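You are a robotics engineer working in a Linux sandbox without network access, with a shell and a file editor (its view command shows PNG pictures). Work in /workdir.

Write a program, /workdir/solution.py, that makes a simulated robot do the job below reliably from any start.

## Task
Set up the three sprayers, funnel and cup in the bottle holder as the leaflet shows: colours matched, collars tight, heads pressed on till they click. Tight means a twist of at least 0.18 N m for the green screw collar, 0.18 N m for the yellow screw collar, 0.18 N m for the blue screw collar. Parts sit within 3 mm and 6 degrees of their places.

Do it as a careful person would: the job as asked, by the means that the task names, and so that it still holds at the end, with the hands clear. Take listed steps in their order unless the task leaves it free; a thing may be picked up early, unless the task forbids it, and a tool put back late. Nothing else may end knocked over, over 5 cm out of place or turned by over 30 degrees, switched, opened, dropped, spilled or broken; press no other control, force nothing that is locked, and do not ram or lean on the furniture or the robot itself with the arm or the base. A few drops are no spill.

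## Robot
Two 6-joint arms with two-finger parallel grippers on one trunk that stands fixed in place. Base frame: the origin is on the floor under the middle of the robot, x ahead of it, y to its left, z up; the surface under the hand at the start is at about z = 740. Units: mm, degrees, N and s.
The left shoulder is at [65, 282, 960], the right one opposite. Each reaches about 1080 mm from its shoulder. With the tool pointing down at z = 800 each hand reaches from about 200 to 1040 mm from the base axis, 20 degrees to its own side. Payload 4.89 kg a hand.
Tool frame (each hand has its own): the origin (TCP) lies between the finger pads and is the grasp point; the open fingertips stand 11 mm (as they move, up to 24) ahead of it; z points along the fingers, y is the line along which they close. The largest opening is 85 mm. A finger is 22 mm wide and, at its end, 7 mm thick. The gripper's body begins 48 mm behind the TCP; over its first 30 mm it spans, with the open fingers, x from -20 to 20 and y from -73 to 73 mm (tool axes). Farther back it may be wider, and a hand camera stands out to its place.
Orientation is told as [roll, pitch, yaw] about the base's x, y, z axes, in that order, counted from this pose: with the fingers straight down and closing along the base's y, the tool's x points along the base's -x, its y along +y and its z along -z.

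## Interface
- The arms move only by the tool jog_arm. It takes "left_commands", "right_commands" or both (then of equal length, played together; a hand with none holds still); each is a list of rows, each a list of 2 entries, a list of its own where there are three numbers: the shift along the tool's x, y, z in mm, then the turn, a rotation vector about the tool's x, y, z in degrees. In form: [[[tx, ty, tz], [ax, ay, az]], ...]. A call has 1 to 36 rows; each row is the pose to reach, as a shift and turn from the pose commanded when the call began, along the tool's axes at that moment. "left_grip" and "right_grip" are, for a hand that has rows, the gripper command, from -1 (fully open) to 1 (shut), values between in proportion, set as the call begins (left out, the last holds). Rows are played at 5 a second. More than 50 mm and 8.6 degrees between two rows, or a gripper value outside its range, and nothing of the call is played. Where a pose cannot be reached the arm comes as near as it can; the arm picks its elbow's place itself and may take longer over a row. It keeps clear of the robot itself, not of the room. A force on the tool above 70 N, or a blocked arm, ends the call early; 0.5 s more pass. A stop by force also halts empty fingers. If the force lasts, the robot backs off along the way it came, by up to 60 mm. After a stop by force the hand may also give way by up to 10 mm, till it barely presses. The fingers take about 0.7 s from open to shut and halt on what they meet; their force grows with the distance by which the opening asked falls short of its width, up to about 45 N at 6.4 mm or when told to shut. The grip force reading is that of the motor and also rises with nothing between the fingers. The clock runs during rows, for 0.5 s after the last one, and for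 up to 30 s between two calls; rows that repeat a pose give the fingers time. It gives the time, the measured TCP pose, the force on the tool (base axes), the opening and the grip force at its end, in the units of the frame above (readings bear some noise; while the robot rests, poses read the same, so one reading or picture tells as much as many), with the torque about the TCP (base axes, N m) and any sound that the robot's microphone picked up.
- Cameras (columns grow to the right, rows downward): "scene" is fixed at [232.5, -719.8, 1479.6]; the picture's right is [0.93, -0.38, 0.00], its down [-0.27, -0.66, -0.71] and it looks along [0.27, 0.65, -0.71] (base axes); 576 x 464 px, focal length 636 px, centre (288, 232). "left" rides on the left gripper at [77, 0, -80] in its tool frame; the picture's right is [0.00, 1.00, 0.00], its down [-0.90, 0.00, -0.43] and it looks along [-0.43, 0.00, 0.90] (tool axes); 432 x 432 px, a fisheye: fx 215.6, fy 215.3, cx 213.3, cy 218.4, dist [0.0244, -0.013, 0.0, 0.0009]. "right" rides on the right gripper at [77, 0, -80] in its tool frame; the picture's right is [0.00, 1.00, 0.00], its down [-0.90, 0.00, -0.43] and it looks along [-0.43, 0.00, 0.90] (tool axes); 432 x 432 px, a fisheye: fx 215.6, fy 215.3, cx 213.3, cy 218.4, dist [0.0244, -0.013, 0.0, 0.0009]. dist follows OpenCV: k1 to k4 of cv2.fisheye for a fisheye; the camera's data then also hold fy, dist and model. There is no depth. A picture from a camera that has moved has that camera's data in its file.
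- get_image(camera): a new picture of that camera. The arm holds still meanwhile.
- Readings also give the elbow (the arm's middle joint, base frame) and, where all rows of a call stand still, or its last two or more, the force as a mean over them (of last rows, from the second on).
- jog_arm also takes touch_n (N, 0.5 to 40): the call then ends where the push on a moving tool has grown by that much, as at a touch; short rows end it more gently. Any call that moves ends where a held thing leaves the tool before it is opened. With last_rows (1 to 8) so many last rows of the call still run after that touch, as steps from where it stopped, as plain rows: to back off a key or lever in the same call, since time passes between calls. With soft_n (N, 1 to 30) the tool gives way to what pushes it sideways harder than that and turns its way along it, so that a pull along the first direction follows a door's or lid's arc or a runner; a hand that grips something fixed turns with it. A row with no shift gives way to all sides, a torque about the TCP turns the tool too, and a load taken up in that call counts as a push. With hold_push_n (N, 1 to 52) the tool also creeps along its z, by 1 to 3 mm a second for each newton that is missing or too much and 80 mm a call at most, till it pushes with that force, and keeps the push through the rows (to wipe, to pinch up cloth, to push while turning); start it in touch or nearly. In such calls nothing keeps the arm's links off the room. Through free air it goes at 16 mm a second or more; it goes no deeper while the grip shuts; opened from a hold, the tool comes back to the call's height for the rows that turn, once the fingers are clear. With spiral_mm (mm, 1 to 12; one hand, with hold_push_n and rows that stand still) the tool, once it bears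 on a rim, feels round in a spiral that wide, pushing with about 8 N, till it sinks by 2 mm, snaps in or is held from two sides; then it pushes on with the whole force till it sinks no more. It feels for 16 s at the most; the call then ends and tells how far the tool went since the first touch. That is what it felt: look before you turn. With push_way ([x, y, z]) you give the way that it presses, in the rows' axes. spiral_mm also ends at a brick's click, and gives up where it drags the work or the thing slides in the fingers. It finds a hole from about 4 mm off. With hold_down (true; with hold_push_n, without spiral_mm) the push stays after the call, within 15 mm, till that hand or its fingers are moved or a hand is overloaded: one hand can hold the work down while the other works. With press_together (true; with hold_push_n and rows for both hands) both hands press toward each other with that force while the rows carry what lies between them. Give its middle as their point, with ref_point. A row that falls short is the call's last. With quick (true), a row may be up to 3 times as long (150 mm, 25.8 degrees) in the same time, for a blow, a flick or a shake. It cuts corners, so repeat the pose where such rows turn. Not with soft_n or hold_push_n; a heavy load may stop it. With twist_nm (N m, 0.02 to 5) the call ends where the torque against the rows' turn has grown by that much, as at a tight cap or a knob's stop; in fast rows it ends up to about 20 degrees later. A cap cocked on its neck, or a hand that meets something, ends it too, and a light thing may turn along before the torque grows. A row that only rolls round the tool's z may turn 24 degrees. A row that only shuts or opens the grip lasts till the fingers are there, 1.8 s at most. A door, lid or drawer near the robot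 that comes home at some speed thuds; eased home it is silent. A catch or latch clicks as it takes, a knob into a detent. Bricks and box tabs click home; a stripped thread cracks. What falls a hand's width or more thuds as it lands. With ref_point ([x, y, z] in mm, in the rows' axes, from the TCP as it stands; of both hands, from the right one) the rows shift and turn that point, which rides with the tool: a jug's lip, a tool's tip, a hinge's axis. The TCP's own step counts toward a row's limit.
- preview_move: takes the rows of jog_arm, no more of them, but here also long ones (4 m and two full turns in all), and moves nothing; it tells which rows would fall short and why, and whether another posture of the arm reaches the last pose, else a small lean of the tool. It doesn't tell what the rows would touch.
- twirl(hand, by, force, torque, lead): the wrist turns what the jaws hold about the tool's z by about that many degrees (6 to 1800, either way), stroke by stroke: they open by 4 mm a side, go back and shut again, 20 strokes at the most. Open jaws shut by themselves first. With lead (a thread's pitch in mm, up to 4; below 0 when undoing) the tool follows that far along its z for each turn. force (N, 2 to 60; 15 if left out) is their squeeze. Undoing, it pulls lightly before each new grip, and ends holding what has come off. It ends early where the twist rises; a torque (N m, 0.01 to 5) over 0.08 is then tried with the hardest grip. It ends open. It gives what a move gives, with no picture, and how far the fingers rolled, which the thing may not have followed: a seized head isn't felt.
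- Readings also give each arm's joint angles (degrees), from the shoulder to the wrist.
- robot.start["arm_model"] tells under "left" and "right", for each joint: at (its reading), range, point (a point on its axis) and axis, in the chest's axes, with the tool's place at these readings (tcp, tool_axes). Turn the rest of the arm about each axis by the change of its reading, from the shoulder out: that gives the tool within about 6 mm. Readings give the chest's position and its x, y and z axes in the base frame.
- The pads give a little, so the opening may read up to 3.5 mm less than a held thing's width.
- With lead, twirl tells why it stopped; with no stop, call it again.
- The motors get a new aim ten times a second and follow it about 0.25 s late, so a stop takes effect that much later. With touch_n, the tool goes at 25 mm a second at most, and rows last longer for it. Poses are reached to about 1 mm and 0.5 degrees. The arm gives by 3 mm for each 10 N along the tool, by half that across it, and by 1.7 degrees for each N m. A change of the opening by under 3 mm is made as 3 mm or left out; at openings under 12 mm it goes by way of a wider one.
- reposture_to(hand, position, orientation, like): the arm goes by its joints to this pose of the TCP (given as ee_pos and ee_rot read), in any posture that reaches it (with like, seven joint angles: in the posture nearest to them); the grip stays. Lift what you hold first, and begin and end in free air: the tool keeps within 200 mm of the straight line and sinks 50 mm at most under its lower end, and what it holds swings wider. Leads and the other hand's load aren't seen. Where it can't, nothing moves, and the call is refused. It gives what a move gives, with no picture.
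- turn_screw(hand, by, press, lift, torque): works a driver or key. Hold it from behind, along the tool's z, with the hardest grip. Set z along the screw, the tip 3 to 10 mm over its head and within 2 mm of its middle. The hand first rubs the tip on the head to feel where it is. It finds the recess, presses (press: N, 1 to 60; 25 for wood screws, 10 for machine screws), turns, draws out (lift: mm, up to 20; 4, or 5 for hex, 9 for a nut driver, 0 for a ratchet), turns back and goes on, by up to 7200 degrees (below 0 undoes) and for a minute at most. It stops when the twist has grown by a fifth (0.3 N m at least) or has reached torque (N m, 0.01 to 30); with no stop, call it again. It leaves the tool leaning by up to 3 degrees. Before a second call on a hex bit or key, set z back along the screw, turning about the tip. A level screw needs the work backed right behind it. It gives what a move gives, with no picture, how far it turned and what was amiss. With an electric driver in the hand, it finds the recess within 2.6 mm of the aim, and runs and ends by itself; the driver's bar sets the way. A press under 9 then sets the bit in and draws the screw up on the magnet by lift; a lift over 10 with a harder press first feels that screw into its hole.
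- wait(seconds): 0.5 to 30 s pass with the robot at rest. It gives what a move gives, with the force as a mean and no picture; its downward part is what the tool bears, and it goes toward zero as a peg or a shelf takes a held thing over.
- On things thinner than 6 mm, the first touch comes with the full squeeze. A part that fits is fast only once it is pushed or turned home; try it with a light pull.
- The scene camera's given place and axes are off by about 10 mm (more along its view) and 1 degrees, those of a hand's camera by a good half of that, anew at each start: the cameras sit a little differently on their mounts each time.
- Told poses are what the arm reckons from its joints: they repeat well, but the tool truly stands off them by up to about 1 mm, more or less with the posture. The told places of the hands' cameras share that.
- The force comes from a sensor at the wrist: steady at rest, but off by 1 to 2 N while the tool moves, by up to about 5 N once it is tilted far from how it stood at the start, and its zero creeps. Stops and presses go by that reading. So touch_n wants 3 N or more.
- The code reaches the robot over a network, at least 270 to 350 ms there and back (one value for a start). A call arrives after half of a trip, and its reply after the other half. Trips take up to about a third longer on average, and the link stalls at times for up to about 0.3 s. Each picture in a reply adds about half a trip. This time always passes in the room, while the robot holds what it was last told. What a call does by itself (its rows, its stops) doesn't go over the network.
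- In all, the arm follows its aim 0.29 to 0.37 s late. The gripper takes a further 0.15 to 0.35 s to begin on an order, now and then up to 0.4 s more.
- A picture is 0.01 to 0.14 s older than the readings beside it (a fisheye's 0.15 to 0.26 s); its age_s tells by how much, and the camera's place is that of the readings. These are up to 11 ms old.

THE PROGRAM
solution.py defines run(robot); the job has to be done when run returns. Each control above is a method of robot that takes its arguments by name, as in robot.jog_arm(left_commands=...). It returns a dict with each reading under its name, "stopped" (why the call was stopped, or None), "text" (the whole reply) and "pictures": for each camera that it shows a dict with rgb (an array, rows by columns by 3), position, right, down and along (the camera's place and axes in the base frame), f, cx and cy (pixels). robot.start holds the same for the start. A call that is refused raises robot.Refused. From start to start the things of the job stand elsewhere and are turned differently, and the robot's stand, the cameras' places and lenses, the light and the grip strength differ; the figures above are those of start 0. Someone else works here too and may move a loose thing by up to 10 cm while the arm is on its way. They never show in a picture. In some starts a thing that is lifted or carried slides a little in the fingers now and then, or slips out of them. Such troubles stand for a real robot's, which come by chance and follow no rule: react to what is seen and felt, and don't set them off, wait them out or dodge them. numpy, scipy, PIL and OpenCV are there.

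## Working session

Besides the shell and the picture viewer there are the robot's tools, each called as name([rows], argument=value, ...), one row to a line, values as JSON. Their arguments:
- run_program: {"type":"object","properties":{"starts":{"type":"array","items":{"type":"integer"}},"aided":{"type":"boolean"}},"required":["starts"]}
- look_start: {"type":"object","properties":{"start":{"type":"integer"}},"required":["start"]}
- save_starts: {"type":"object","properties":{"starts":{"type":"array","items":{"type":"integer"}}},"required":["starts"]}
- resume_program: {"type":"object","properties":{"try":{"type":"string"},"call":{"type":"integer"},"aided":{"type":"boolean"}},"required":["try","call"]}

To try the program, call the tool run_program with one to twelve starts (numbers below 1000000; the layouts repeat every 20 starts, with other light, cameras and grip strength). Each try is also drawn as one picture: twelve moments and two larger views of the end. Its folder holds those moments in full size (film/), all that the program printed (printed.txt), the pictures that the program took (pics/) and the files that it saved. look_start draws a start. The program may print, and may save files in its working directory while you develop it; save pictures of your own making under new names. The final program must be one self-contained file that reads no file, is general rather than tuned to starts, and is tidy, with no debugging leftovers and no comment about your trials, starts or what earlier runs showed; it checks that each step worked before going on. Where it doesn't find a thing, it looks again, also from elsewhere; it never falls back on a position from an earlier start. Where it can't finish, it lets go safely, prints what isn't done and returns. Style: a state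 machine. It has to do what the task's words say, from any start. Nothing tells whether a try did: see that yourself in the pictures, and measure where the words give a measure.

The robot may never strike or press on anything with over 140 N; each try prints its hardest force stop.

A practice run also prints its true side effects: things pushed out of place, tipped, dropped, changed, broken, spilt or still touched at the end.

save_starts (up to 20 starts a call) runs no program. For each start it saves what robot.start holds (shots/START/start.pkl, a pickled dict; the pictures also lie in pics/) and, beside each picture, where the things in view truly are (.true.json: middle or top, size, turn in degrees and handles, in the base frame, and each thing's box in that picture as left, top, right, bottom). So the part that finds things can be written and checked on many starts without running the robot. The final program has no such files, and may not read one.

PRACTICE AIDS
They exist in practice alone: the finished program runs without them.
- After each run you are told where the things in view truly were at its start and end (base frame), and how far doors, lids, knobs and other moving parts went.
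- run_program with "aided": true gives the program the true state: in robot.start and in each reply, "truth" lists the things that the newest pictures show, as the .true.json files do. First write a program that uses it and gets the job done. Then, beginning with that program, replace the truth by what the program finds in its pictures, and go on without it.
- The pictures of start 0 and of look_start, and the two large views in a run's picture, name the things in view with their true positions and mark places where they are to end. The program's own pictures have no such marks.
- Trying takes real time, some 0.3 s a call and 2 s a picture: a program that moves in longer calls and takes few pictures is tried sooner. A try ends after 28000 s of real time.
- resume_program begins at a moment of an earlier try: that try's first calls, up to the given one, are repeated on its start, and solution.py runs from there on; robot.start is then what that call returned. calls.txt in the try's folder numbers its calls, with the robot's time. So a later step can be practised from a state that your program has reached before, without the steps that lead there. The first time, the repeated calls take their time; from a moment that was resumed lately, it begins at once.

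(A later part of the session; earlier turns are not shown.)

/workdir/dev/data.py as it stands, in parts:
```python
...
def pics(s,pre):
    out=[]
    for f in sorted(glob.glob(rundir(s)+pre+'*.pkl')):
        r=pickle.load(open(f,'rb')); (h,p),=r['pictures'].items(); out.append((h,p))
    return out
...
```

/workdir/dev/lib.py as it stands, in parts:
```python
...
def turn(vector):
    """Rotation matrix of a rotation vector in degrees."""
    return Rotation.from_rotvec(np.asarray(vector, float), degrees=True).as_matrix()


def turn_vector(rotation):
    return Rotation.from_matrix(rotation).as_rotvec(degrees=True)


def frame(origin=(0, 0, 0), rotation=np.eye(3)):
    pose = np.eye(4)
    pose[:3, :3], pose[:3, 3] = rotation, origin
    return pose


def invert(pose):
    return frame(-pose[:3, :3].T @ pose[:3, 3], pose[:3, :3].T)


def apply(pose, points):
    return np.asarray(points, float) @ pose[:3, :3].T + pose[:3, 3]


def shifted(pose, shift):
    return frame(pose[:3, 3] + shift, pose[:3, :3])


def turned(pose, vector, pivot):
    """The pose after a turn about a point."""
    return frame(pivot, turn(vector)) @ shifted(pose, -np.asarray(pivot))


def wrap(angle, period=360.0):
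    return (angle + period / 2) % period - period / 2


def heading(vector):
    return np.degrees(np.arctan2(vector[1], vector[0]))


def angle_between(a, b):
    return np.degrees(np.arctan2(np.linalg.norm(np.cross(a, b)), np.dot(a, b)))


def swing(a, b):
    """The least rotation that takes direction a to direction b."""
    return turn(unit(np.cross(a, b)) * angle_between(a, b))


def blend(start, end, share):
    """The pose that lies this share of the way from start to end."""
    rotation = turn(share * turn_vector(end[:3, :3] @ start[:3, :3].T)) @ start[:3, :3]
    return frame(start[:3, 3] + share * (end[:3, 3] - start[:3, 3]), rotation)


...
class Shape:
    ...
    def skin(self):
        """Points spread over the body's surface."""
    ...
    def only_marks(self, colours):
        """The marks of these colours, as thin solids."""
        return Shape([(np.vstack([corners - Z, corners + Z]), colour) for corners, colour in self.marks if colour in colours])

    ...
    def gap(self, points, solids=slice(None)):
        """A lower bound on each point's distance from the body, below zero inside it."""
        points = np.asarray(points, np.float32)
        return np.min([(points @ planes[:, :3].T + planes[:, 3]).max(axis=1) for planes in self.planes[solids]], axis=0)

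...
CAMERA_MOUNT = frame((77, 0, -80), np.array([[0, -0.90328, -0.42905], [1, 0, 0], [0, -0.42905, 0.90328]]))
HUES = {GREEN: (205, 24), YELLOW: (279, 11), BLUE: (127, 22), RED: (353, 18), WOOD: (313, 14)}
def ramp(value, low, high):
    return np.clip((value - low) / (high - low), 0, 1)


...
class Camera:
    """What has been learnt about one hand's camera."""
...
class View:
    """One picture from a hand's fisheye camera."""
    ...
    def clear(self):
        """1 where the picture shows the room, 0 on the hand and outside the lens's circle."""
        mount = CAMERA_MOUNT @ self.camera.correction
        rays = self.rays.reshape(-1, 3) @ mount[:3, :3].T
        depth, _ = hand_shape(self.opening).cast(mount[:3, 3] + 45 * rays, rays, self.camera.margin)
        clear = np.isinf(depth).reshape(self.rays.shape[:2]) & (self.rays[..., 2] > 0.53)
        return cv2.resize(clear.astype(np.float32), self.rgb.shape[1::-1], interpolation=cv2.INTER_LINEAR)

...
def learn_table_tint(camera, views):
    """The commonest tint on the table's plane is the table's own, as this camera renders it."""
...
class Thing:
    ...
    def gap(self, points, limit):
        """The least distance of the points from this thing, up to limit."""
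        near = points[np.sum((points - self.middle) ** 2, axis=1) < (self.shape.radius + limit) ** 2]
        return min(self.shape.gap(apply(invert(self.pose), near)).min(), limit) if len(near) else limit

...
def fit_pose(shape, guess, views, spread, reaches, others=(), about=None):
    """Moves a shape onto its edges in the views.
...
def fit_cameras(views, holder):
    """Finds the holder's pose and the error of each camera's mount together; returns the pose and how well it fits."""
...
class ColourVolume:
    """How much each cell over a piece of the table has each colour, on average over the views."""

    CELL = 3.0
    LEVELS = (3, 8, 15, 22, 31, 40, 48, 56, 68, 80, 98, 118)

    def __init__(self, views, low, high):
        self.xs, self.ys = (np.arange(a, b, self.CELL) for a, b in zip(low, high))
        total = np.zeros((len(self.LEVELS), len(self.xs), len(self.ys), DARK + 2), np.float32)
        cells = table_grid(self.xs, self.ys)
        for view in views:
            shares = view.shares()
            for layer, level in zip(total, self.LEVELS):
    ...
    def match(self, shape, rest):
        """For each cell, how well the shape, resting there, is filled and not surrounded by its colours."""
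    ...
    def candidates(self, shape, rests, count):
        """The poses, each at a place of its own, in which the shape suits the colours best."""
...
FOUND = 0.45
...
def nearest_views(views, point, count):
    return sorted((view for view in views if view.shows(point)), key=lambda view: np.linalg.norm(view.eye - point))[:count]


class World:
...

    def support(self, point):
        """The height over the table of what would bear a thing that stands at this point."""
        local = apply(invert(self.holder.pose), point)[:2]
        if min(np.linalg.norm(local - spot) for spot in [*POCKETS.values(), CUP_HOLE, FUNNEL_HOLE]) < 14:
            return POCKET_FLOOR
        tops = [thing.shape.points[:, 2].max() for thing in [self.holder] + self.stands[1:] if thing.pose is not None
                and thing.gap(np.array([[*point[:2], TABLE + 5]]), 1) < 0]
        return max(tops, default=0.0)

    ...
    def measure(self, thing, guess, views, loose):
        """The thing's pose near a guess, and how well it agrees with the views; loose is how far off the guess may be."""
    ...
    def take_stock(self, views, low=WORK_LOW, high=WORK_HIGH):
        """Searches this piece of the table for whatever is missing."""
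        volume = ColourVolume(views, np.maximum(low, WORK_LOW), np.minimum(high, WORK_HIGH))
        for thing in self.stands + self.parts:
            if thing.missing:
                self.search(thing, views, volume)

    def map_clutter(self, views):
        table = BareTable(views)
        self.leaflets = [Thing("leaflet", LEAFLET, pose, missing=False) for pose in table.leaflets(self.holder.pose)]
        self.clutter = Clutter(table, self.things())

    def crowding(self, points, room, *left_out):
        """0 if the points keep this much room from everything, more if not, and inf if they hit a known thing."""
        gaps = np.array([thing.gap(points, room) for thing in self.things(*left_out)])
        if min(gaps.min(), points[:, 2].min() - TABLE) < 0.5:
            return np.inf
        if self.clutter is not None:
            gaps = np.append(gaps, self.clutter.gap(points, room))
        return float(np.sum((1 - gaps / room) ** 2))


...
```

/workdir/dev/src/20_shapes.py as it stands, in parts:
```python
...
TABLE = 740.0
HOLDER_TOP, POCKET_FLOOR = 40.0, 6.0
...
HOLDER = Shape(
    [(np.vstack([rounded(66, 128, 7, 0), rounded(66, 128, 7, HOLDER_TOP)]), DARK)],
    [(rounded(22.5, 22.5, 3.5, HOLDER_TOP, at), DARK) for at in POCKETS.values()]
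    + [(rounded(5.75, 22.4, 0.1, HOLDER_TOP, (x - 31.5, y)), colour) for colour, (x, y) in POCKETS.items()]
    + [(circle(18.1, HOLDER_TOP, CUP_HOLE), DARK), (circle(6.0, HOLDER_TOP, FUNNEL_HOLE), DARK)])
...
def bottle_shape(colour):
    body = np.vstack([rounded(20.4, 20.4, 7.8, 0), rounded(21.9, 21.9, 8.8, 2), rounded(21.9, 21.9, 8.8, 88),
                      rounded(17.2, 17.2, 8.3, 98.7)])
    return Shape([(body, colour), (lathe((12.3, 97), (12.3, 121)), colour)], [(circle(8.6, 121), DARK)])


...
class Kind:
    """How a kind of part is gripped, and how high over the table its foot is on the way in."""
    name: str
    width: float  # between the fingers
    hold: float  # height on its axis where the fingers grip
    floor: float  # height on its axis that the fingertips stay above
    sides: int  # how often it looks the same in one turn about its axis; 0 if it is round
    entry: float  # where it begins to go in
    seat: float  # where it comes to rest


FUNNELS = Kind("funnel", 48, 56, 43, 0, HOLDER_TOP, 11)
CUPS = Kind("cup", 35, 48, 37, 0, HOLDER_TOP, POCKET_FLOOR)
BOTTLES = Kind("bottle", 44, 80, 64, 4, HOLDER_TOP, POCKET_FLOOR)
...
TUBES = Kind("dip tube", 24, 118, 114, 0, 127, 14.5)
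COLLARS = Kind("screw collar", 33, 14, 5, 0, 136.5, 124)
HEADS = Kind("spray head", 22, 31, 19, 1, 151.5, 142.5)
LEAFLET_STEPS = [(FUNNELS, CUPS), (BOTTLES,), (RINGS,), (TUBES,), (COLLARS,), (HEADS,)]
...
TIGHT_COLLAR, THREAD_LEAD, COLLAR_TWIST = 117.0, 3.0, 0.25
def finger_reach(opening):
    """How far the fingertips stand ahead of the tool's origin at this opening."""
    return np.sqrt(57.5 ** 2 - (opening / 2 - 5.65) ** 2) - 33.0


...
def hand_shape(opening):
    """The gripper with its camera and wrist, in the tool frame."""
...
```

View /workdir/start0/pics/000_scene.png

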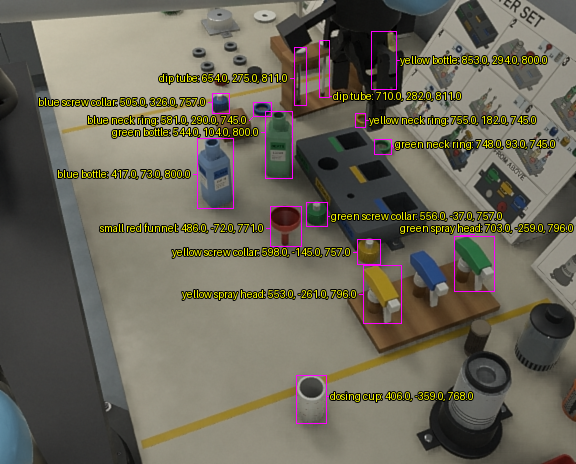

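```bash
cd /workdir && python - <<'E'
import re
p='dev/src/35_search.py'; s=open(p).read()
s=s.replace("68, 80, 98, 118)","68, 80, 96, 118)")
open(p,'w').write(s)
E
cat > dev/src/50_arms.py <<'E'


# ---------------------------------------------------------------- arms

DOWN = np.diag([-1.0, 1.0, -1.0])
WIDEST = 85.3


def tool_pose(position, yaw):
    """The pose of a tool that points straight down."""
    return frame(position, turn(yaw * Z) @ DOWN)


def tool_yaw(pose):
    return heading(swing(pose[:3, 2], -Z) @ pose[:3, 1]) - 90


def lookout(point, yaw, distance, pitch=0.0):
    """The tool pose from which the camera has this point well in view."""
    rotation = turn(yaw * Z) @ turn(pitch * Y) @ DOWN
    return frame(point - rotation @ (CAMERA_MOUNT[:3, 3] + distance * np.array([-0.3, 0, 0.954])), rotation)


class Arm:
    """One arm with its gripper and camera; keeps track of the pose that was last commanded."""

    def __init__(self, robot, side):
        self.robot, self.side, self.camera = robot, side, Camera()
        self.sign = 1 if side == "left" else -1
        self.shoulder = np.array([60.0, 420.0 * self.sign, 960.0])
        self.rest = tool_pose((450, 450 * self.sign, 1100), 0)
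        self.reply = robot.start
        self.aim = self.pose

    def read(self, name):
        return np.array(self.reply[f"{self.side}_{name}"], float)

    @property
    def pose(self):
        rotation = Rotation.from_euler("xyz", self.read("ee_rot"), degrees=True).as_matrix()
        return frame(self.read("ee_pos"), rotation @ DOWN)

    @property
    def opening(self):
        return float(self.read("opening"))

    def wrist(self, pose):
        """The place of the wrist from the shoulder, and how far it is rolled from the middle of its range."""
        offset = apply(pose, -242 * Z) - self.shoulder
        middle = heading(offset) + self.sign * np.degrees(np.arcsin(127 / max(np.hypot(*offset[:2]), 127)))
        return offset, wrap(tool_yaw(pose) - middle)

    def strain(self, pose):
        """How awkward the pose is for this arm: near 0 if easy, inf if out of reach."""
        offset, roll = self.wrist(pose)
        out = np.sqrt(max(offset[:2] @ offset[:2] - 127 ** 2, 0))
        stretch = np.hypot(out - 100, offset[2])
        if stretch > 805 or out < 230 or abs(roll) > 150:
            return np.inf
        return 0.1 * (roll / 150) ** 2 + 0.3 * ramp(stretch, 700, 805) + 0.3 * ramp(-self.sign * pose[1, 3], -100, 400)

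    def halfway(self, start, goal):
        """The pose between two others that keeps the wrist's roll within its range."""
        middle = blend(start, goal, 0.5)
        wanted = (self.wrist(start)[1] + self.wrist(goal)[1]) / 2
        return turned(middle, (wanted - self.wrist(middle)[1]) * Z, middle[:3, 3])

    def rows(self, poses):
        moves = [invert(self.aim) @ pose for pose in poses]
        return {f"{self.side}_commands": [[move[:3, 3].tolist(), turn_vector(move[:3, :3]).tolist()] for move in moves]}

    def jog(self, poses, opening=None, **options):
        """Plays one call of rows; True if nothing stopped it."""
        if opening is not None:
            options[f"{self.side}_grip"] = float(np.clip(1 - 2 * opening / WIDEST, -1, 1))
        self.reply = self.robot.jog_arm(**self.rows(poses), **options)
        miss = invert(poses[-1]) @ self.pose
        on_aim = np.linalg.norm(miss[:3, 3]) < 1.5 and np.linalg.norm(turn_vector(miss[:3, :3])) < 1.0
        self.aim = poses[-1] if on_aim and not self.reply["stopped"] else self.pose
        return not self.reply["stopped"]

    def go(self, *goals, step=40.0, opening=None, **options):
        """Moves through the goals in straight lines; True if nothing stopped it."""
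        poses = []
        for start, goal in zip((self.aim,) + goals, goals):
            move = invert(start) @ goal
            count = int(max(np.linalg.norm(move[:3, 3]) / step, np.linalg.norm(turn_vector(move[:3, :3])) / 7.5)) + 1
            poses += [blend(start, goal, k / count) for k in range(1, count + 1)]
        return all(self.jog(poses[k:k + 23], opening, **options) for k in range(0, len(poses), 23))

    def at(self, pose):
        miss = invert(pose) @ self.pose
        return np.linalg.norm(miss[:3, 3]) < 4 and np.linalg.norm(turn_vector(miss[:3, :3])) < 2

    def grip(self, opening):
        self.jog([self.aim] * 2, opening)

    def push_down(self, force, **options):
        """Bears down with this force where the tool stands."""
        self.jog([self.aim] * 5, hold_push_n=force, push_way=(-self.aim[2, :3]).tolist(), **options)

    def twirl(self, by, **options):
        self.reply = self.robot.twirl(hand=self.side, by=by, **options)
        self.aim = self.pose

    def look(self):
        picture = self.robot.get_image(camera=self.side)["pictures"][self.side]
        return View(picture, self.camera, self.opening)
E
cat > dev/src/60_plan.py <<'E'


# ---------------------------------------------------------------- choosing grasps and routes

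FINGER_ROOM, HOVER = 15, 65.0
PITCHES = ((0,), (12, -12), (24, -24), (36, -36))


@dataclass
class Plan:
    """How a part is to be moved: by which arm, with the tool where on the part, and to which pose of the part."""
    cost: float
    arm: Arm = None
    grasp: np.ndarray = None
    goal: np.ndarray = None


def grasp_on(kind, azimuth, pitch):
    """A pose of the tool in the frame of an upright part."""
    rotation = turn(azimuth * Z) @ turn(pitch * Y) @ DOWN
    depth = (kind.hold - kind.floor - 11 * abs(np.sin(np.radians(pitch)))) / np.cos(np.radians(pitch))
    return frame(kind.hold * Z + (depth - finger_reach(kind.width)) * rotation[:, 2], rotation)


def azimuths(kind):
    return np.arange(0, 360, {0: 15, 1: 180, 4: 90}[kind.sides])


def column(points):
    """The points and the room that they sweep on their way straight up."""
    return np.vstack([points + height * Z for height in (0, 20, 45, 75, 110)])


def hand_cost(world, arms, part, tool):
    """For each arm, what it costs to come down to this tool pose with the fingers around the part."""
    strains = np.array([max(arm.strain(tool), arm.strain(shifted(tool, 130 * Z))) for arm in arms])
    if np.isinf(strains).all():
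        return strains
    fingers = hand_shape(part.kind.width + FINGER_ROOM).skin
    return strains + world.crowding(column(apply(tool, fingers)), 14, part)


def plan_move(world, arms, part, goal):
    """The cheapest way to take a part to a goal; the tool leans only where that gains room."""
    kind, best = part.kind, Plan(np.inf)
    spins = [frame(rotation=turn(yaw * Z)) for yaw in ([0] if kind.sides == 1 else azimuths(kind))]
    for pitches in PITCHES:
        if best.cost < abs(pitches[0]) / 50 + 0.3:
            break
        for pitch in pitches:
            grasps = [grasp_on(kind, azimuth, pitch) for azimuth in azimuths(kind)]
            picks = np.array([hand_cost(world, arms, part, part.pose @ grasp) for grasp in grasps])
            places = np.array([hand_cost(world, arms, part, goal @ grasp) for grasp in grasps])
            for pick, place, side in itertools.product(range(len(grasps)), range(len(grasps)), range(len(arms))):
                cost = picks[pick, side] + places[place, side] + abs(pitch) / 50
                if cost < best.cost and (pick == place or kind.sides != 1):
                    best = Plan(cost, arms[side], grasps[pick], goal @ grasps[place] @ invert(grasps[pick]))
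    return best


def plan_route(world, arm, goal, load=None, held=None):
    """Waypoints up, across and down to the goal, no higher than it takes to pass over everything with room to spare."""
    body = hand_shape(int(arm.opening) + 1).skin[::2]
    if load is not None:
        body = np.vstack([body, apply(held, load.shape.skin)])
    level = max(arm.aim[2, 3], goal[2, 3])
    start, end = (shifted(pose, (level - pose[2, 3]) * Z) for pose in (arm.aim, goal))
    way = [start, arm.halfway(start, end), end]
    swept = np.vstack([apply(blend(a, b, share), body) for a, b in zip(way, way[1:]) for share in np.linspace(0, 1, 12)])
    costs = {}
    for lift in np.arange(0, max(1100 - level, 1), 15):
        costs[lift] = world.crowding(swept + lift * Z, 22, load)
        if costs[lift] == 0 or not np.isfinite(sum(arm.strain(shifted(pose, (lift + 15) * Z)) for pose in way)):
            break
    lift = min(costs, key=lambda lift: min(costs[lift], 1e6) + (lift / 500 if np.isfinite(costs[lift]) else -lift))
    return [shifted(pose, lift * Z) for pose in way] + [goal]
E
cat > dev/src/70_job.py <<'E'


# ---------------------------------------------------------------- the job

class State(Enum):
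    SURVEY = auto()
    CHOOSE = auto()
    SEARCH = auto()
    APPROACH = auto()
    GRIP = auto()
    CARRY = auto()
    INSERT = auto()
    PRESS = auto()
    RELEASE = auto()
    TIGHTEN = auto()
    CHECK = auto()
    INSPECT = auto()
    LEAVE = auto()
    DONE = auto()


SURVEY_HEIGHT = 1035.0
SURVEY_SPOTS = [(480, 330), (650, 330), (810, 330), (810, 110), (650, 110), (480, 110)]
HOLDER_LOOKS = [(-85, 280, 0), (0, 260, 0), (85, 280, 0), (0, 300, -20), (0, 280, 15)]
MOST_TRIES = 6


class Job:
    """The state machine: each state is a method that does one step, checks it and names the next state."""

    def __init__(self, robot):
        self.arms = [Arm(robot, "left"), Arm(robot, "right")]
        self.world = World()
        self.arm = self.arms[0]
        self.part = self.plan = self.held = None
        self.pushes = 0

    def run(self):
        state = State.SURVEY
        while state is not State.DONE:
            state = getattr(self, state.name.lower())()

    # -- helpers

    def use(self, arm):
        """Makes this the working arm; the other one gets out of the way."""
        for other in self.arms:
            if other is not arm and not other.at(other.rest):
                self.travel(other, other.rest)
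        self.arm = arm

    def travel(self, arm, goal, opening=None):
        load = None if self.held is None else self.part
        way = plan_route(self.world, arm, goal, load, self.held)
        return arm.go(*way, step=40 if load is None else 25, opening=opening) and arm.at(goal)

    def look_from(self, pose):
        self.travel(self.arm, pose)
        return self.arm.look()

    def look_around(self, point, distance, yaws):
        """Pictures of a point from those of the sides that an arm can get to."""
        self.use(min(self.arms, key=lambda arm: min(arm.strain(lookout(point, yaw, distance)) for yaw in yaws)
                     + 0.1 * (arm is not self.arm)))
        views, body = [], hand_shape(int(self.arm.opening)).skin
        for yaw in yaws:
            for pose in (lookout(point, yaw, distance + more) for more in (0, 50, 100)):
                if np.isfinite(self.arm.strain(pose)) and self.world.crowding(apply(pose, body), 20) == 0:
                    views.append(self.look_from(pose))
                    break
        return views

    def holding(self):
        return self.part.kind.width - 5 < self.arm.opening < self.part.kind.width + 3

    def height(self):
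        """How high over the table the held part's foot is."""
        return (self.arm.pose @ self.held)[2, 3] - TABLE

    def let_go(self):
        """Opens the fingers where they are and lifts them clear."""
        self.arm.aim, self.held = self.arm.pose, None
        self.arm.grip(self.part.kind.width + FINGER_ROOM)
        self.arm.go(shifted(self.arm.aim, HOVER * Z), step=20)

    def lost(self):
        print(f"The {self.part.name} is not in the fingers.")
        self.let_go()
        self.part.missing = True
        return State.CHOOSE

    # -- states

    def survey(self):
        world, views = self.world, []
        for arm in self.arms:
            self.use(arm)
            views += [self.look_from(tool_pose((x, y * arm.sign, SURVEY_HEIGHT), 0)) for x, y in SURVEY_SPOTS]
            learn_table_tint(arm.camera, views)
        volume = ColourVolume(views, (400, -350), (950, 350))
        for guess in volume.candidates(HOLDER.only_marks(HUES), spins(1, step=10), 2):
            top, close = apply(guess, HOLDER_TOP * Z), []
            for arm in reversed(self.arms):
                self.use(arm)
                arm.camera.correction = frame()
                close += [self.look_from(lookout(top, *look)) for look in HOLDER_LOOKS]
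            pose, score = fit_cameras(close + nearest_views(views, top, 4), guess)
            if score > FOUND:
                world.holder.pose, world.holder.missing = pose, False
                for arm in self.arms:
                    arm.camera.margin = 2.0
                world.take_stock(views + close)
                world.map_clutter(views + close)
                return State.CHOOSE
        print("The holder was not found.")
        return State.LEAVE

    def choose(self):
        """Takes the leaflet's first unfinished step, and in it the part that is easiest to get at."""
        world = self.world
        self.part = next((part for part in world.parts if part.missing), None)
        if self.part is not None:
            return State.SEARCH
        for kinds in LEAFLET_STEPS:
            plans = {part: plan_move(world, self.arms, part, world.seat(part))
                     for part in world.parts if part.kind in kinds and not part.done and not world.seat_taken(part)}
            if plans:
                self.part = min(plans, key=lambda part: plans[part].cost + part.tries)
                self.plan = plans[self.part]
                self.part.tries += 1
                return State.APPROACH if np.isfinite(self.plan.cost) and self.part.tries <= MOST_TRIES else State.LEAVE
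        return State.INSPECT

    def search(self):
        """Looks for a missing part where it was last seen, then all over the table."""
        world, part = self.world, self.part
        spots = [np.array([x, y, TABLE]) for x in (400, 620, 840) for y in (-350, -120, 120, 350)]
        if part.pose is not None:
            last = np.append(part.pose[:2, 3], TABLE)
            spots = [last] + sorted(spots, key=lambda spot: np.linalg.norm(spot - last))
        for spot in spots:
            views = self.look_around(spot, 300, (-90, 0, 90))
            world.take_stock(views, spot[:2] - 200, spot[:2] + 200)
            if not part.missing:
                return State.CHOOSE
        print(f"The {part.name} was not found.")
        return State.LEAVE

    def approach(self):
        """Hovers over the part and looks where exactly it is now."""
        part, plan = self.part, self.plan
        self.use(plan.arm)
        self.travel(self.arm, shifted(part.pose @ plan.grasp, HOVER * Z), part.kind.width + FINGER_ROOM)
        pose, score = self.world.measure(part, part.pose, [self.arm.look()], 4)
        if score < FOUND:
            print(f"The {part.name} is no longer where it was.")
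            part.missing = True
            return State.CHOOSE
        moved = np.linalg.norm(pose[:3, 3] - part.pose[:3, 3])
        part.pose = pose
        return State.GRIP if moved < 5 else State.CHOOSE

    def grip(self):
        part, arm = self.part, self.arm
        tool = part.pose @ self.plan.grasp
        arm.go(shifted(tool, HOVER * Z))
        if not arm.go(tool, step=5, touch_n=6):
            print(f"The hand met something on its way to the {part.name}.")
            arm.go(shifted(tool, HOVER * Z), step=20)
            return State.CHOOSE
        arm.grip(0)
        self.held = invert(arm.pose) @ part.pose
        self.held[1, 3] -= apply(self.held, part.kind.hold * Z)[1]
        return State.CARRY if self.holding() else self.lost()

    def over_goal(self):
        """The tool pose that holds the part just over the place where it goes in."""
        goal = self.plan.goal
        return shifted(goal, (TABLE + self.part.kind.entry + 9 - goal[2, 3]) * Z) @ invert(self.held)

    def carry(self):
        arm, self.pushes = self.arm, 0
        lifted = arm.go(shifted(arm.aim, 40 * Z), step=12)
        if lifted and self.holding():
            self.travel(arm, self.over_goal())
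        if not self.holding():
            self.part.pose = arm.pose @ self.held
            return self.lost()
        return State.INSERT

    def insert(self):
        """Lines the part up by sight, then lowers it by touch and feels for the opening if it stands on the rim."""
        world, part, plan, arm = self.world, self.part, self.plan, self.arm
        self.pushes += 1
        view = arm.look()
        others = world.things(part)
        part.pose, found = fit_pose(part.shape, view.tool @ self.held, [view], (1.0, 0.1, 0.5, 0.1, 1.0, 0.1),
                                    (5, 3, 2, 2), others, view.tool)
        self.held = invert(view.tool) @ part.pose
        seat = world.sight_seat(part, view)
        plan.goal = frame(seat[:3, 3], plan.goal[:3, :3])
        arm.go(self.over_goal())
        arm.go(shifted(plan.goal, -3 * Z) @ invert(self.held), step=4, touch_n=6)
        if self.height() > part.kind.seat + part.kind.slack:
            arm.push_down(9, spiral_mm=4)
        if not self.holding():
            return self.lost()
        if self.height() > part.kind.seat + part.kind.slack and self.pushes < 3:
            arm.go(shifted(arm.aim, (part.kind.entry + 9 - self.height()) * Z), step=10)
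            return State.INSERT
        return State.PRESS if part.kind is HEADS else State.RELEASE

    def press(self):
        arm = self.arm
        arm.go(shifted(arm.aim, -16 * Z), step=2, touch_n=22)
        return State.RELEASE

    def release(self):
        part = self.part
        part.pose = self.arm.pose @ self.held
        self.let_go()
        return State.TIGHTEN if part.kind is COLLARS else State.CHECK

    def tighten(self):
        part, arm = self.part, self.arm
        centre = apply(part.pose, grasp_on(COLLARS, 0, 0)[:3, 3])
        tool = min((tool_pose(centre, yaw) for yaw in range(0, 360, 15)), key=arm.strain)
        self.travel(arm, shifted(tool, 30 * Z))
        arm.go(tool, step=5, touch_n=6)
        for _ in range(2):
            arm.twirl(1400, force=15, torque=COLLAR_TWIST, lead=THREAD_LEAD)
            if arm.reply["stopped"]:
                break
        part.pose = shifted(part.pose, (TABLE + TIGHT_COLLAR - part.pose[2, 3]) * Z)
        self.let_go()
        return State.CHECK

    def check(self):
        part = self.part
        pose, score = self.world.measure(part, part.pose, [self.arm.look()], 2)
        part.pose, part.done = pose, True
        return State.CHOOSE

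    def inspect(self):
        return State.LEAVE

    def leave(self):
        if self.held is not None:
            self.let_go()
        self.use(None)
        undone = [part.name for part in self.world.parts if not part.done]
        print("Not done: " + ", ".join(undone) if undone else "The sprayer set is complete.")
        return State.DONE


def run(robot):
    Job(robot).run()
E
python - <<'E'
p='/workdir/dev/src/20_shapes.py'; s=open(p).read()
s=s.replace("""    seat: float  # where it comes to rest
""","""    seat: float  # where it comes to rest
    slack: float = 2.5  # how far above that a light push may leave it
""").replace("151.5, 142.5)","151.5, 142.5, 7.0)")
open(p,'w').write(s)
p='/workdir/dev/src/40_world.py'; s=open(p).read()
s=s.replace('''    def support(self, point):''','''    def seat_taken(self, part):
        """Whether a part that does not belong there is in the way."""
        points = apply(self.seat(part), part.shape.skin)
        return any(other.gap(points, 1) < 0 for other in self.parts
                   if other is not part and not other.done and other.pose is not None)

    def sight_seat(self, part, view):
        """The part's pose in the holder, going by where this view shows the thing that takes it."""
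        if part.kind in (FUNNELS, CUPS, BOTTLES):
            base = self.holder
        else:
            base = self.part(COLLARS if part.kind is HEADS else BOTTLES, part.colour)
        pose, _ = fit_pose(base.shape, base.pose, [view], (1, 1, 0.01, 0.01, 0.01, 0.05), (4, 2, 2), self.things(base))
        seat = self.seat(part)
        centre = apply(pose, (*part.spot, 0)) if base is self.holder else pose[:3, 3]
        return frame((*centre[:2], seat[2, 3]), seat[:3, :3])

    def support(self, point):''')
s=s.replace("gaps = np.array([thing.gap(points, room) for thing in self.things(*left_out)])","gaps = np.array([room] + [thing.gap(points, room) for thing in self.things(*left_out)])")
open(p,'w').write(s)
E
cat > dev/trace.py <<'E'


# ---- development only: logs calls, states and the errors against the truth
import pickle, time, re as _re
np.set_printoptions(precision=1,suppress=True,linewidth=200)
LOG=open('log.txt','w')
def log(*a): print(*a,file=LOG,flush=True)
def ps(T): return np.round(T[:3,3],1),np.round(turn_vector(T[:3,:3]),1)
def tname(p): return {'funnel':'small red funnel','cup':'dosing cup'}.get(p.name,'dip tube' if getattr(p,'kind',None) is TUBES else p.name)
class Spy:
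    def __init__(s,r): s.r=r; s.start=r.start; s.Refused=r.Refused; s.n=0; s.truth=r.start.get('truth'); s.pics=[]; s.job=None
    def __getattr__(s,name):
        f=getattr(s.r,name)
        def g(**k):
            r=f(**k); s.n+=1
            if r.get('truth'): s.truth=r['truth']
            if name=='get_image':
                h=k['camera']; a=[a for a in s.job.arms if a.side==h][0]
                s.pics.append(dict(n=s.n,side=h,picture=r['pictures'][h],opening=a.opening,truth=r.get('truth'),state=s.state,part=getattr(s.job.part,'name',None),held=s.job.held))
                log('   #%d picture %d'%(s.n,len(s.pics)-1),h)
            elif name!='preview_move':
                h=k.get('hand') or ('left' if 'left_commands' in k else 'right')
                o={a:b for a,b in k.items() if 'commands' not in a and a not in('hand','push_way')}
                extra=[l for l in r['text'].split('\n') if l.strip() and not l.startswith(('left_','right_','chest','time','truth'))]
                log('   #%d'%s.n,name,h,len(k.get(h+'_commands',[])),o,'t',r['time'],r[h+'_ee_pos'],r[h+'_ee_rot'],'F',r[h+'_contact_force'],'T',r[h+'_torque'],'op',r[h+'_opening'],' | '.join(extra)[:420])
            return r
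        return g
def true_of(spy,p):
    c=[t for t in spy.truth or [] if t['name']==tname(p)]
    if not c or p.pose is None: return None
    return min(c,key=lambda t:np.linalg.norm(np.array(t['centre'])-p.middle))
def run(robot):
    spy=Spy(robot); job=Job(spy); spy.job=job; state=State.SURVEY; t0=time.process_time()
    if 'prepare' in globals(): state=prepare(job,spy) or state
    try:
        while state is not State.DONE:
            spy.state=state.name; log(state.name,getattr(job.part,'name',''),'cpu %.0f'%(time.process_time()-t0))
            was=state; n=len(spy.pics); state=getattr(job,state.name.lower())()
            p=job.part
            if was is State.CHOOSE and state is State.APPROACH:
                log('   plan',p.name,round(job.plan.cost,2),job.plan.arm.side,'pick',(p.pose@job.plan.grasp)[:3,3],round(tool_yaw(p.pose@job.plan.grasp)),'lean',round(angle_between(job.plan.grasp[:3,2],-Z)),'place yaw',round(tool_yaw(job.plan.goal@job.plan.grasp)))
            if p is not None and len(spy.pics)>n:
                t=true_of(spy,p)
                if t: log('   believed',p.name,*ps(p.pose),'truth',t['centre'],t.get('foot_top_z'),'yaw',t.get('yaw'),'tilt',t.get('tilt'))
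            if state is State.CHOOSE:
                pickle.dump(dict(n=spy.n,cams={a.side:(a.camera.correction,a.camera.table_tint) for a in job.arms},
                    things={t.name:(t.pose,t.missing,getattr(t,'done',None)) for t in [job.world.holder]+job.world.stands+job.world.parts},leaflets=[l.pose for l in job.world.leaflets]),open('state%03d.pkl'%spy.n,'wb'))
    finally:
        pickle.dump(spy.pics,open('pics.pkl','wb'))
E
cat > dev/build.sh <<'E'
#!/bin/bash
# build.sh [trace|final] [extra files]
cd /workdir; cat dev/src/*.py > dev/lib.py
if [ "$1" = trace ]; then shift; cat dev/lib.py dev/trace.py "$@" > solution.py; fi
if [ "$1" = final ]; then cp dev/lib.py solution.py; fi
E
bash dev/build.sh trace; cd dev; OMP_NUM_THREADS=1 python -c "
from lib import *
print(len(hand_shape(50).skin), len(bottle_shape(0).skin))"; cd ..; (OMP_NUM_THREADS=1 python dev/t9.py 20 21 22 & OMP_NUM_THREADS=1 python dev/t9.py 29 33 39; wait)
```

```text
1591 355
20 26 11 s 89 74 71 81 92 84 87 85 91 93 56 89 86 94 93 88 88 78 75 70 [(172.0, 8.0), (172.0, 646.0), (172.0, -442.0)]
29 25 11 s 82 75 52 82 36(yellow bottle MISSING) 80 89 81 91 92 66 90 78 94 88 85 94 82 71 62 [(156.0, -8.0), (172.0, 646.0), (168.0, -430.0)]
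33 23 13 s 89 72 58 79 94 84 88 88 87 93 83 90 87 94 85 88 90 85 71 66 [(172.0, -40.0), (176.0, 646.0), (172.0, -454.0)]
21 25 13 s 83 81 66 84 81 92 85 85 91 88 90 97 91 95 91 83 88 83 75 73 [(176.0, -40.0), (172.0, 658.0), (172.0, -454.0)]
39 26 13 s 51 60 67 85 82 89(blue bottle ERR2.7) 87 82 88 85 78 93 93 91 74 79 87 81 75 74 [(176.0, 0.0), (168.0, 646.0), (172.0, -454.0)]
22 25 13 s 88 64 69 79 89 87 85 82 89 96 85 94 87 91 91 82 89 85 82 69 [(164.0, 0.0), (172.0, 646.0), (172.0, -430.0)]
```

run_program(starts=[0,1,2], aided=true)

```text
start 0: the program ran to its end; ended at 722 s after 279 calls; force stops 0; side effects: none; picture: runs/011_start0/film.png
truly, at the start (base frame, mm): green bottle middle [544.0, 104.0, 800.0], turned -115.0 degrees; green neck ring middle [748.0, 93.0, 745.0], turned 78.0 degrees; dip tube middle [654.0, 275.0, 811.0], turned -83.0 degrees; yellow bottle middle [853.0, 294.0, 800.0], turned 60.0 degrees; yellow neck ring middle [755.0, 182.0, 745.0], turned 42.0 degrees; dip tube middle [710.0, 282.0, 811.0], turned -83.0 degrees; blue bottle middle [417.0, 73.0, 800.0], turned 102.0 degrees; blue neck ring middle [581.0, 290.0, 745.0], turned 31.0 degrees; dip tube middle [767.0, 290.0, 811.0], turned -83.0 degrees; dosing cup middle [406.0, -359.0, 768.0], turned -149.0 degrees; small red funnel middle [486.0, -72.0, 771.0], turned -116.0 degrees; green screw collar middle [556.0, -37.0, 757.0], turned 171.0 degrees; green spray head middle [703.0, -259.0, 796.0], turned -89.0 degrees; yellow screw collar middle [598.0, -145.0, 757.0], turned 112.0 degrees; yellow spray head middle [553.0, -261.0, 796.0], turned -89.0 degrees; blue screw collar middle [505.0, 326.0, 757.0], turned -35.0 degrees
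truly, at the end (base frame, mm): green bottle middle [680.0, 90.0, 806.0], turned -90.0 degrees; green neck ring middle [681.0, 91.0, 849.0], turned -25.0 degrees; dip tube middle [654.0, 275.0, 811.0], turned -83.0 degrees; yellow bottle middle [680.0, 0.0, 806.0], turned 0.0 degrees; yellow neck ring middle [755.0, 182.0, 745.0], turned 42.0 degrees; dip tube middle [710.0, 282.0, 811.0], turned -83.0 degrees; blue bottle middle [680.0, -89.0, 806.0], turned 90.0 degrees; blue neck ring middle [681.0, -89.0, 849.0], turned 1.0 degrees; dip tube middle [767.0, 290.0, 811.0], turned -83.0 degrees; dosing cup middle [614.0, 46.0, 774.0], turned -119.0 degrees; small red funnel middle [613.0, -45.0, 782.0], turned -113.0 degrees; green screw collar middle [556.0, -37.0, 757.0], turned 171.0 degrees; green spray head middle [703.0, -259.0, 796.0], turned -89.0 degrees; yellow screw collar middle [598.0, -145.0, 757.0], turned 112.0 degrees; yellow spray head middle [553.0, -261.0, 796.0], turned -89.0 degrees; blue screw collar middle [505.0, 326.0, 757.0], turned -35.0 degrees
The yellow neck ring is no longer where it was.
The yellow neck ring is no longer where it was.
The yellow neck ring was not found.
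Not done: green spray head, yellow spray head, blue spray head, green screw collar, yellow screw collar, blue screw collar, yellow neck ring, green dip tube, yellow dip tube, blue dip tube

start 1: the program ran to its end; ended at 447 s after 164 calls; force stops 0; side effects: none; picture: runs/011_start1/film.png
truly, at the start (base frame, mm): green bottle middle [747.0, 46.0, 800.0], turned -37.0 degrees; green neck ring middle [442.0, 212.0, 745.0], turned -6.0 degrees; dip tube middle [697.0, 271.0, 811.0], turned -94.0 degrees; yellow bottle middle [925.0, 290.0, 800.0], turned 71.0 degrees; yellow neck ring middle [473.0, -94.0, 745.0], turned 3.0 degrees; dip tube middle [754.0, 267.0, 811.0], turned -94.0 degrees; blue bottle middle [711.0, 156.0, 800.0], turned -18.0 degrees; blue neck ring middle [409.0, 298.0, 745.0], turned 152.0 degrees; dip tube middle [811.0, 263.0, 811.0], turned -94.0 degrees; dosing cup middle [543.0, -86.0, 768.0], turned 17.0 degrees; small red funnel middle [612.0, 49.0, 777.0], turned -116.0 degrees; green screw collar middle [480.0, 7.0, 757.0], turned 122.0 degrees; green spray head middle [725.0, -263.0, 796.0], turned -99.0 degrees; yellow screw collar middle [410.0, -138.0, 757.0], turned -175.0 degrees; yellow spray head middle [577.0, -240.0, 796.0], turned -99.0 degrees; blue screw collar middle [361.0, 100.0, 757.0], turned 127.0 degrees
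truly, at the end (base frame, mm): green bottle middle [747.0, 46.0, 800.0], turned -37.0 degrees; green neck ring middle [442.0, 212.0, 745.0], turned -6.0 degrees; dip tube middle [697.0, 271.0, 811.0], turned -94.0 degrees; yellow bottle middle [925.0, 290.0, 800.0], turned 71.0 degrees; yellow neck ring middle [472.0, -94.0, 745.0], turned 3.0 degrees; dip tube middle [754.0, 267.0, 811.0], turned -94.0 degrees; blue bottle middle [711.0, 156.0, 800.0], turned -18.0 degrees; blue neck ring middle [409.0, 298.0, 745.0], turned 152.0 degrees; dip tube middle [811.0, 263.0, 811.0], turned -94.0 degrees; dosing cup middle [517.0, -77.0, 758.0], turned 91.0 degrees; small red funnel middle [613.0, -45.0, 782.0], turned -115.0 degrees; green screw collar middle [480.0, 7.0, 757.0], turned 122.0 degrees; green spray head middle [725.0, -263.0, 796.0], turned -99.0 degrees; yellow screw collar middle [410.0, -138.0, 757.0], turned -175.0 degrees; yellow spray head middle [577.0, -240.0, 796.0], turned -99.0 degrees; blue screw collar middle [361.0, 100.0, 757.0], turned 127.0 degrees
The cup is not in the fingers.
The cup was not found.
Not done: green bottle, yellow bottle, blue bottle, green spray head, yellow spray head, blue spray head, cup, green screw collar, yellow screw collar, blue screw collar, green neck ring, yellow neck ring, blue neck ring, green dip tube, yellow dip tube, blue dip tube

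start 2: the program ran to its end; ended at 971 s after 318 calls; force stops 0; side effects: none; picture: runs/011_start2/film.png
truly, at the start (base frame, mm): green bottle middle [763.0, -21.0, 800.0], turned -146.0 degrees; green neck ring middle [481.0, 15.0, 745.0], turned -108.0 degrees; dip tube middle [704.0, 337.0, 811.0], turned -125.0 degrees; yellow bottle middle [745.0, 145.0, 800.0], turned 118.0 degrees; yellow neck ring middle [498.0, 183.0, 745.0], turned -4.0 degrees; dip tube middle [750.0, 304.0, 811.0], turned -125.0 degrees; blue bottle middle [455.0, 333.0, 800.0], turned -115.0 degrees; blue neck ring middle [349.0, 51.0, 745.0], turned 57.0 degrees; dip tube middle [797.0, 271.0, 811.0], turned -125.0 degrees; dosing cup middle [549.0, -110.0, 768.0], turned -151.0 degrees; small red funnel middle [585.0, 300.0, 771.0], turned -134.0 degrees; green screw collar middle [388.0, -125.0, 757.0], turned -168.0 degrees; green spray head middle [701.0, -200.0, 796.0], turned -80.0 degrees; yellow screw collar middle [565.0, -6.0, 757.0], turned 131.0 degrees; yellow spray head middle [553.0, -225.0, 796.0], turned -80.0 degrees; blue screw collar middle [448.0, -50.0, 757.0], turned -150.0 degrees
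truly, at the end (base frame, mm): green bottle middle [681.0, 91.0, 806.0], turned -180.0 degrees; green neck ring middle [680.0, 92.0, 849.0], turned -168.0 degrees; yellow bottle middle [680.0, 1.0, 806.0], turned 91.0 degrees; yellow neck ring middle [680.0, 0.0, 849.0], turned 68.0 degrees; dip tube middle [680.0, 1.0, 816.0], turned -89.0 degrees; blue bottle middle [680.0, -89.0, 806.0], turned -90.0 degrees; blue neck ring middle [680.0, -89.0, 849.0], turned 13.0 degrees; dosing cup middle [613.0, 45.0, 774.0], turned -135.0 degrees; small red funnel middle [613.0, -45.0, 782.0], turned -165.0 degrees; green screw collar middle [681.0, 91.0, 874.0], turned 148.0 degrees; green spray head middle [681.0, 79.0, 897.0], turned -90.0 degrees; yellow screw collar middle [680.0, 1.0, 874.0], turned 139.0 degrees; yellow spray head middle [680.0, -10.0, 897.0], turned -90.0 degrees; blue screw collar middle [680.0, -89.0, 874.0], turned -171.0 degrees; blue spray head middle [680.0, -100.0, 897.0], turned -90.0 degrees; vacuum motor unit middle [580.0, -450.0, 808.0], turned -90.0 degrees
The blue dip tube is not in the fingers.
The sprayer set is complete.
```

```bash
cd /workdir && cat > dev/short.py <<'E'
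import sys,re
# short.py log [from] [to] : compact view
L=open(sys.argv[1]).read().split('\n'); a=int(sys.argv[2]) if len(sys.argv)>2 else 0; b=int(sys.argv[3]) if len(sys.argv)>3 else 10**9; n=0
for l in L:
    m=re.match(r'\s+#(\d+)',l)
    if m: n=int(m.group(1))
    if a<=n<=b:
        l=l.replace('jog_arm ','').replace('the force on the tool changed by as much as was asked','TOUCH').replace("'",'').replace(', ',',')
        l=re.sub(r"; the commanded pose now lies on the row.s line[^|]*",'',l.replace('rows line',"row's line")); l=re.sub(r' T \[[^\]]*\]','',l) if 'twirl' not in l else l
        print(l[:330])
E
python dev/short.py runs/011_start1/log.txt 60 100 | cut -c1-300; grep -n -B12 -A6 "blue dip tube cpu" runs/011_start2/log.txt | grep -i -E "stopped|left the|slip" | cut -c1-400
```

```text
   #60 left 4 {} t 161.4 [612.4,-45.7,880.0] [1.2,0.0,-30.1] F [0.4,0.1,0.0] op 63.5 left joints allow a turn about the tools z of: [170.0,-170.0]
CHECK funnel cpu 44
   #61 picture 24 left
   believed funnel [612.7 -44.  751.6] [ 1.1 -0.7 -0. ] truth [613.0,-45.0,782.0] [751.0,814.0] yaw -115.0 tilt 1
CHOOSE funnel cpu 44
   plan cup 0.5 right pick [542.8 -85.9 800.6] 15 lean 0 place yaw 30
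APPROACH cup cpu 44
   #62 left 21 {} t 167.7 [449.0,448.9,1100.0] [0.1,-0.1,0.1] F [-0.1,-0.7,0.0] op 63.5 left joints allow a turn about the tools z of: [150.0,-200.0]
   #63 right 17 {right_grip: -0.17233294255568588} t 172.8 [541.8,-84.3,867.0] [0.0,-0.3,15.1] F [-0.3,0.1,0.6] op 49.9 right joints allow a turn about the tools z of: [160.0,-180.0]
   #64 picture 25 right
   believed cup [542.8 -85.3 740.3] [-0.  0. -0.] truth [543.0,-86.0,768.0] [740.0,796.0] yaw 17.0 tilt 0
GRIP cup cpu 44
   #65 right 1 {} t 174.7 [542.6,-86.1,865.1] [0.2,0.2,15.1] F [-0.2,0.2,0.0] op 50.5 right joints allow a turn about the tools z of: [160.0,-180.0]
   #66 right 13 {touch_n: 6} t 178.4 [543.0,-85.7,800.6] [0.2,0.1,15.1] F [0.1,-0.2,0.2] op 49.9 right joints allow a turn about the tools z of: [160.0,-180.0]
   #67 right 2 {right_grip: 1.0} t 181.1 [542.9,-85.7,800.7] [0.2,0.1,15.1] F [-0.4,0.0,0.5] op 35.1 right joints allow a turn about the tools z of: [160.0,-180.0]
CARRY cup cpu 44
   #68 right 4 {} t 183.0 [542.4,-85.8,840.6] [0.2,0.1,15.1] F [-0.6,-0.1,-0.5] op 35.1 right joints allow a turn about the tools z of: [160.0,-180.0]
   #69 right 11 {} t 185.3 [575.0,-25.6,894.5] [0.0,0.1,22.4] F [0.0,-0.2,0.0] op 0.0 right joints allow a turn about the tools z of: [170.0,-170.0] | stopped in row 6 (right hand): the held thing left the tool; the commanded pose is now the measured one
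   #70 right 2 {right_grip: -0.17233294255568588} t 187.4 [575.2,-25.3,894.4] [0.1,0.0,22.4] F [-0.2,0.0,0.2] op 49.9 right joints allow a turn about the tools z of: [170.0,-170.0]
   #71 right 4 {} t 189.4 [574.9,-25.5,959.7] [0.1,0.0,22.4] F [-0.5,0.3,-0.3] op 49.9 right joints allow a turn about the tools z of: [170.0,-170.0]
CHOOSE cup cpu 45
SEARCH cup cpu 45
   #72 right 18 {} t 194.2 [575.3,-12.8,946.0] [-0.1,0.0,-90.2] F [-0.5,-0.2,0.7] op 49.9 right joints allow a turn about the tools z of: [50.0,-290.0]
   #73 picture 26 right
   #74 right 15 {} t 198.8 [562.4,-25.5,945.9] [0.1,-0.1,-0.1] F [-0.6,0.4,0.3] op 49.9 right joints allow a turn about the tools z of: [150.0,-200.0]
   #75 picture 27 right
   #76 right 15 {} t 203.6 [575.1,-38.8,945.8] [0.2,-0.1,89.9] F [-0.3,0.2,0.2] op 49.9 right joints allow a turn about the tools z of: [240.0,-110.0]
   #77 picture 28 right
   #78 right 23 {} t 210.6 [614.6,-98.1,946.3] [0.0,0.1,-67.5] F [-0.1,0.2,-0.2] op 49.9 right joints allow a turn about the tools z of: [90.0,-260.0]
   #79 right 4 {} t 212.5 [619.8,-106.8,946.0] [0.0,0.1,-89.9] F [-0.4,0.2,0.1] op 49.9 right joints allow a turn about the tools z of: [60.0,-280.0]
   #80 picture 29 right
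   #81 right 15 {} t 217.1 [607.1,-119.9,945.8] [0.2,0.1,-0.1] F [-0.3,0.3,0.2] op 49.9 right joints allow a turn about the tools z of: [150.0,-190.0]
   #82 picture 30 right
   #83 right 15 {} t 221.8 [620.2,-133.5,946.1] [0.2,-0.2,89.9] F [-0.1,0.3,0.1] op 49.9 right joints allow a turn about the tools z of: [250.0,-100.0]
   #84 picture 31 right
   #85 right 18 {} t 227.7 [449.4,-449.5,1099.6] [0.2,0.1,-0.1] F [-0.3,0.2,0.4] op 49.9 right joints allow a turn about the tools z of: [200.0,-150.0]
   #86 left 18 {} t 232.5 [619.6,132.7,945.2] [0.0,0.1,-89.8] F [0.1,-0.2,0.5] op 63.5 left joints allow a turn about the tools z of: [100.0,-250.0]
   #87 picture 32 left
   #88 left 15 {} t 237.1 [606.8,120.0,945.4] [0.2,0.1,-0.1] F [-0.2,-0.2,-0.4] op 63.5 left joints allow a turn about the tools z of: [190.0,-150.0]
   #89 picture 33 left
   #90 left 15 {} t 241.8 [619.3,106.8,945.8] [-0.1,-0.2,90.2] F [0.0,-0.4,0.1] op 63.5 left joints allow a turn about the tools z of: [280.0,-60.0]
   #91 picture 34 left
   #92 left 18 {} t 247.9 [448.9,448.9,1100.0] [0.1,-0.1,0.2] F [-0.2,-0.3,0.0] op 63.5 left joints allow a turn about the tools z of: [150.0,-200.0]
   #93 right 18 {} t 252.5 [400.0,-106.7,946.4] [-0.2,0.0,-90.1] F [-0.6,-0.2,-0.6] op 49.9 right joints allow a turn about the tools z of: [60.0,-290.0]
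   #94 picture 35 right
   #95 right 15 {} t 257.2 [386.9,-119.5,946.1] [0.1,0.0,0.0] F [0.0,0.3,0.2] op 49.9 right joints allow a turn about the tools z of: [150.0,-200.0]
   #96 picture 36 right
   #97 right 15 {} t 261.9 [400.0,-133.2,945.7] [0.1,0.1,89.9] F [-0.6,0.2,-0.1] op 49.9 right joints allow a turn about the tools z of: [240.0,-100.0]
   #98 picture 37 right
   #99 right 18 {} t 267.7 [449.9,-450.1,1100.2] [0.0,0.3,0.0] F [-0.5,1.0,-0.2] op 49.9 right joints allow a turn about the tools z of: [200.0,-150.0]
   #100 left 18 {} t 272.4 [399.4,133.0,945.6] [0.0,0.3,-90.1] F [0.1,0.0,-0.3] op 63.5 left joints allow a turn about the tools z of: [100.0,-240.0]
310-   #193 jog_arm left 4 {} t 482.7 [796.5, 269.6, 928.5] [0.0, -0.3, -5.4] F [-0.5, 1.2, 0.3] T [-0.13, -0.08, -0.01] op 0.0 left joints allow a turn about the tool's z of: [170.0, -180.0] | stopped in row 4 (left hand): the held thing left the tool; the commanded pose is now the measured one
339-   #212 jog_arm left 9 {'touch_n': 6} t 532.9 [678.7, -91.5, 893.1] [0.1, 0.4, -90.1] F [-0.4, 1.2, 0.7] T [-0.16, -0.08, 0.03] op 23.1 left joints allow a turn about the tool's z of: [110.0, -230.0] | stopped in row 9 (left hand): the force on the tool changed by as much as was asked; the commanded pose now lies on the row's line, as far along as the tool got
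```

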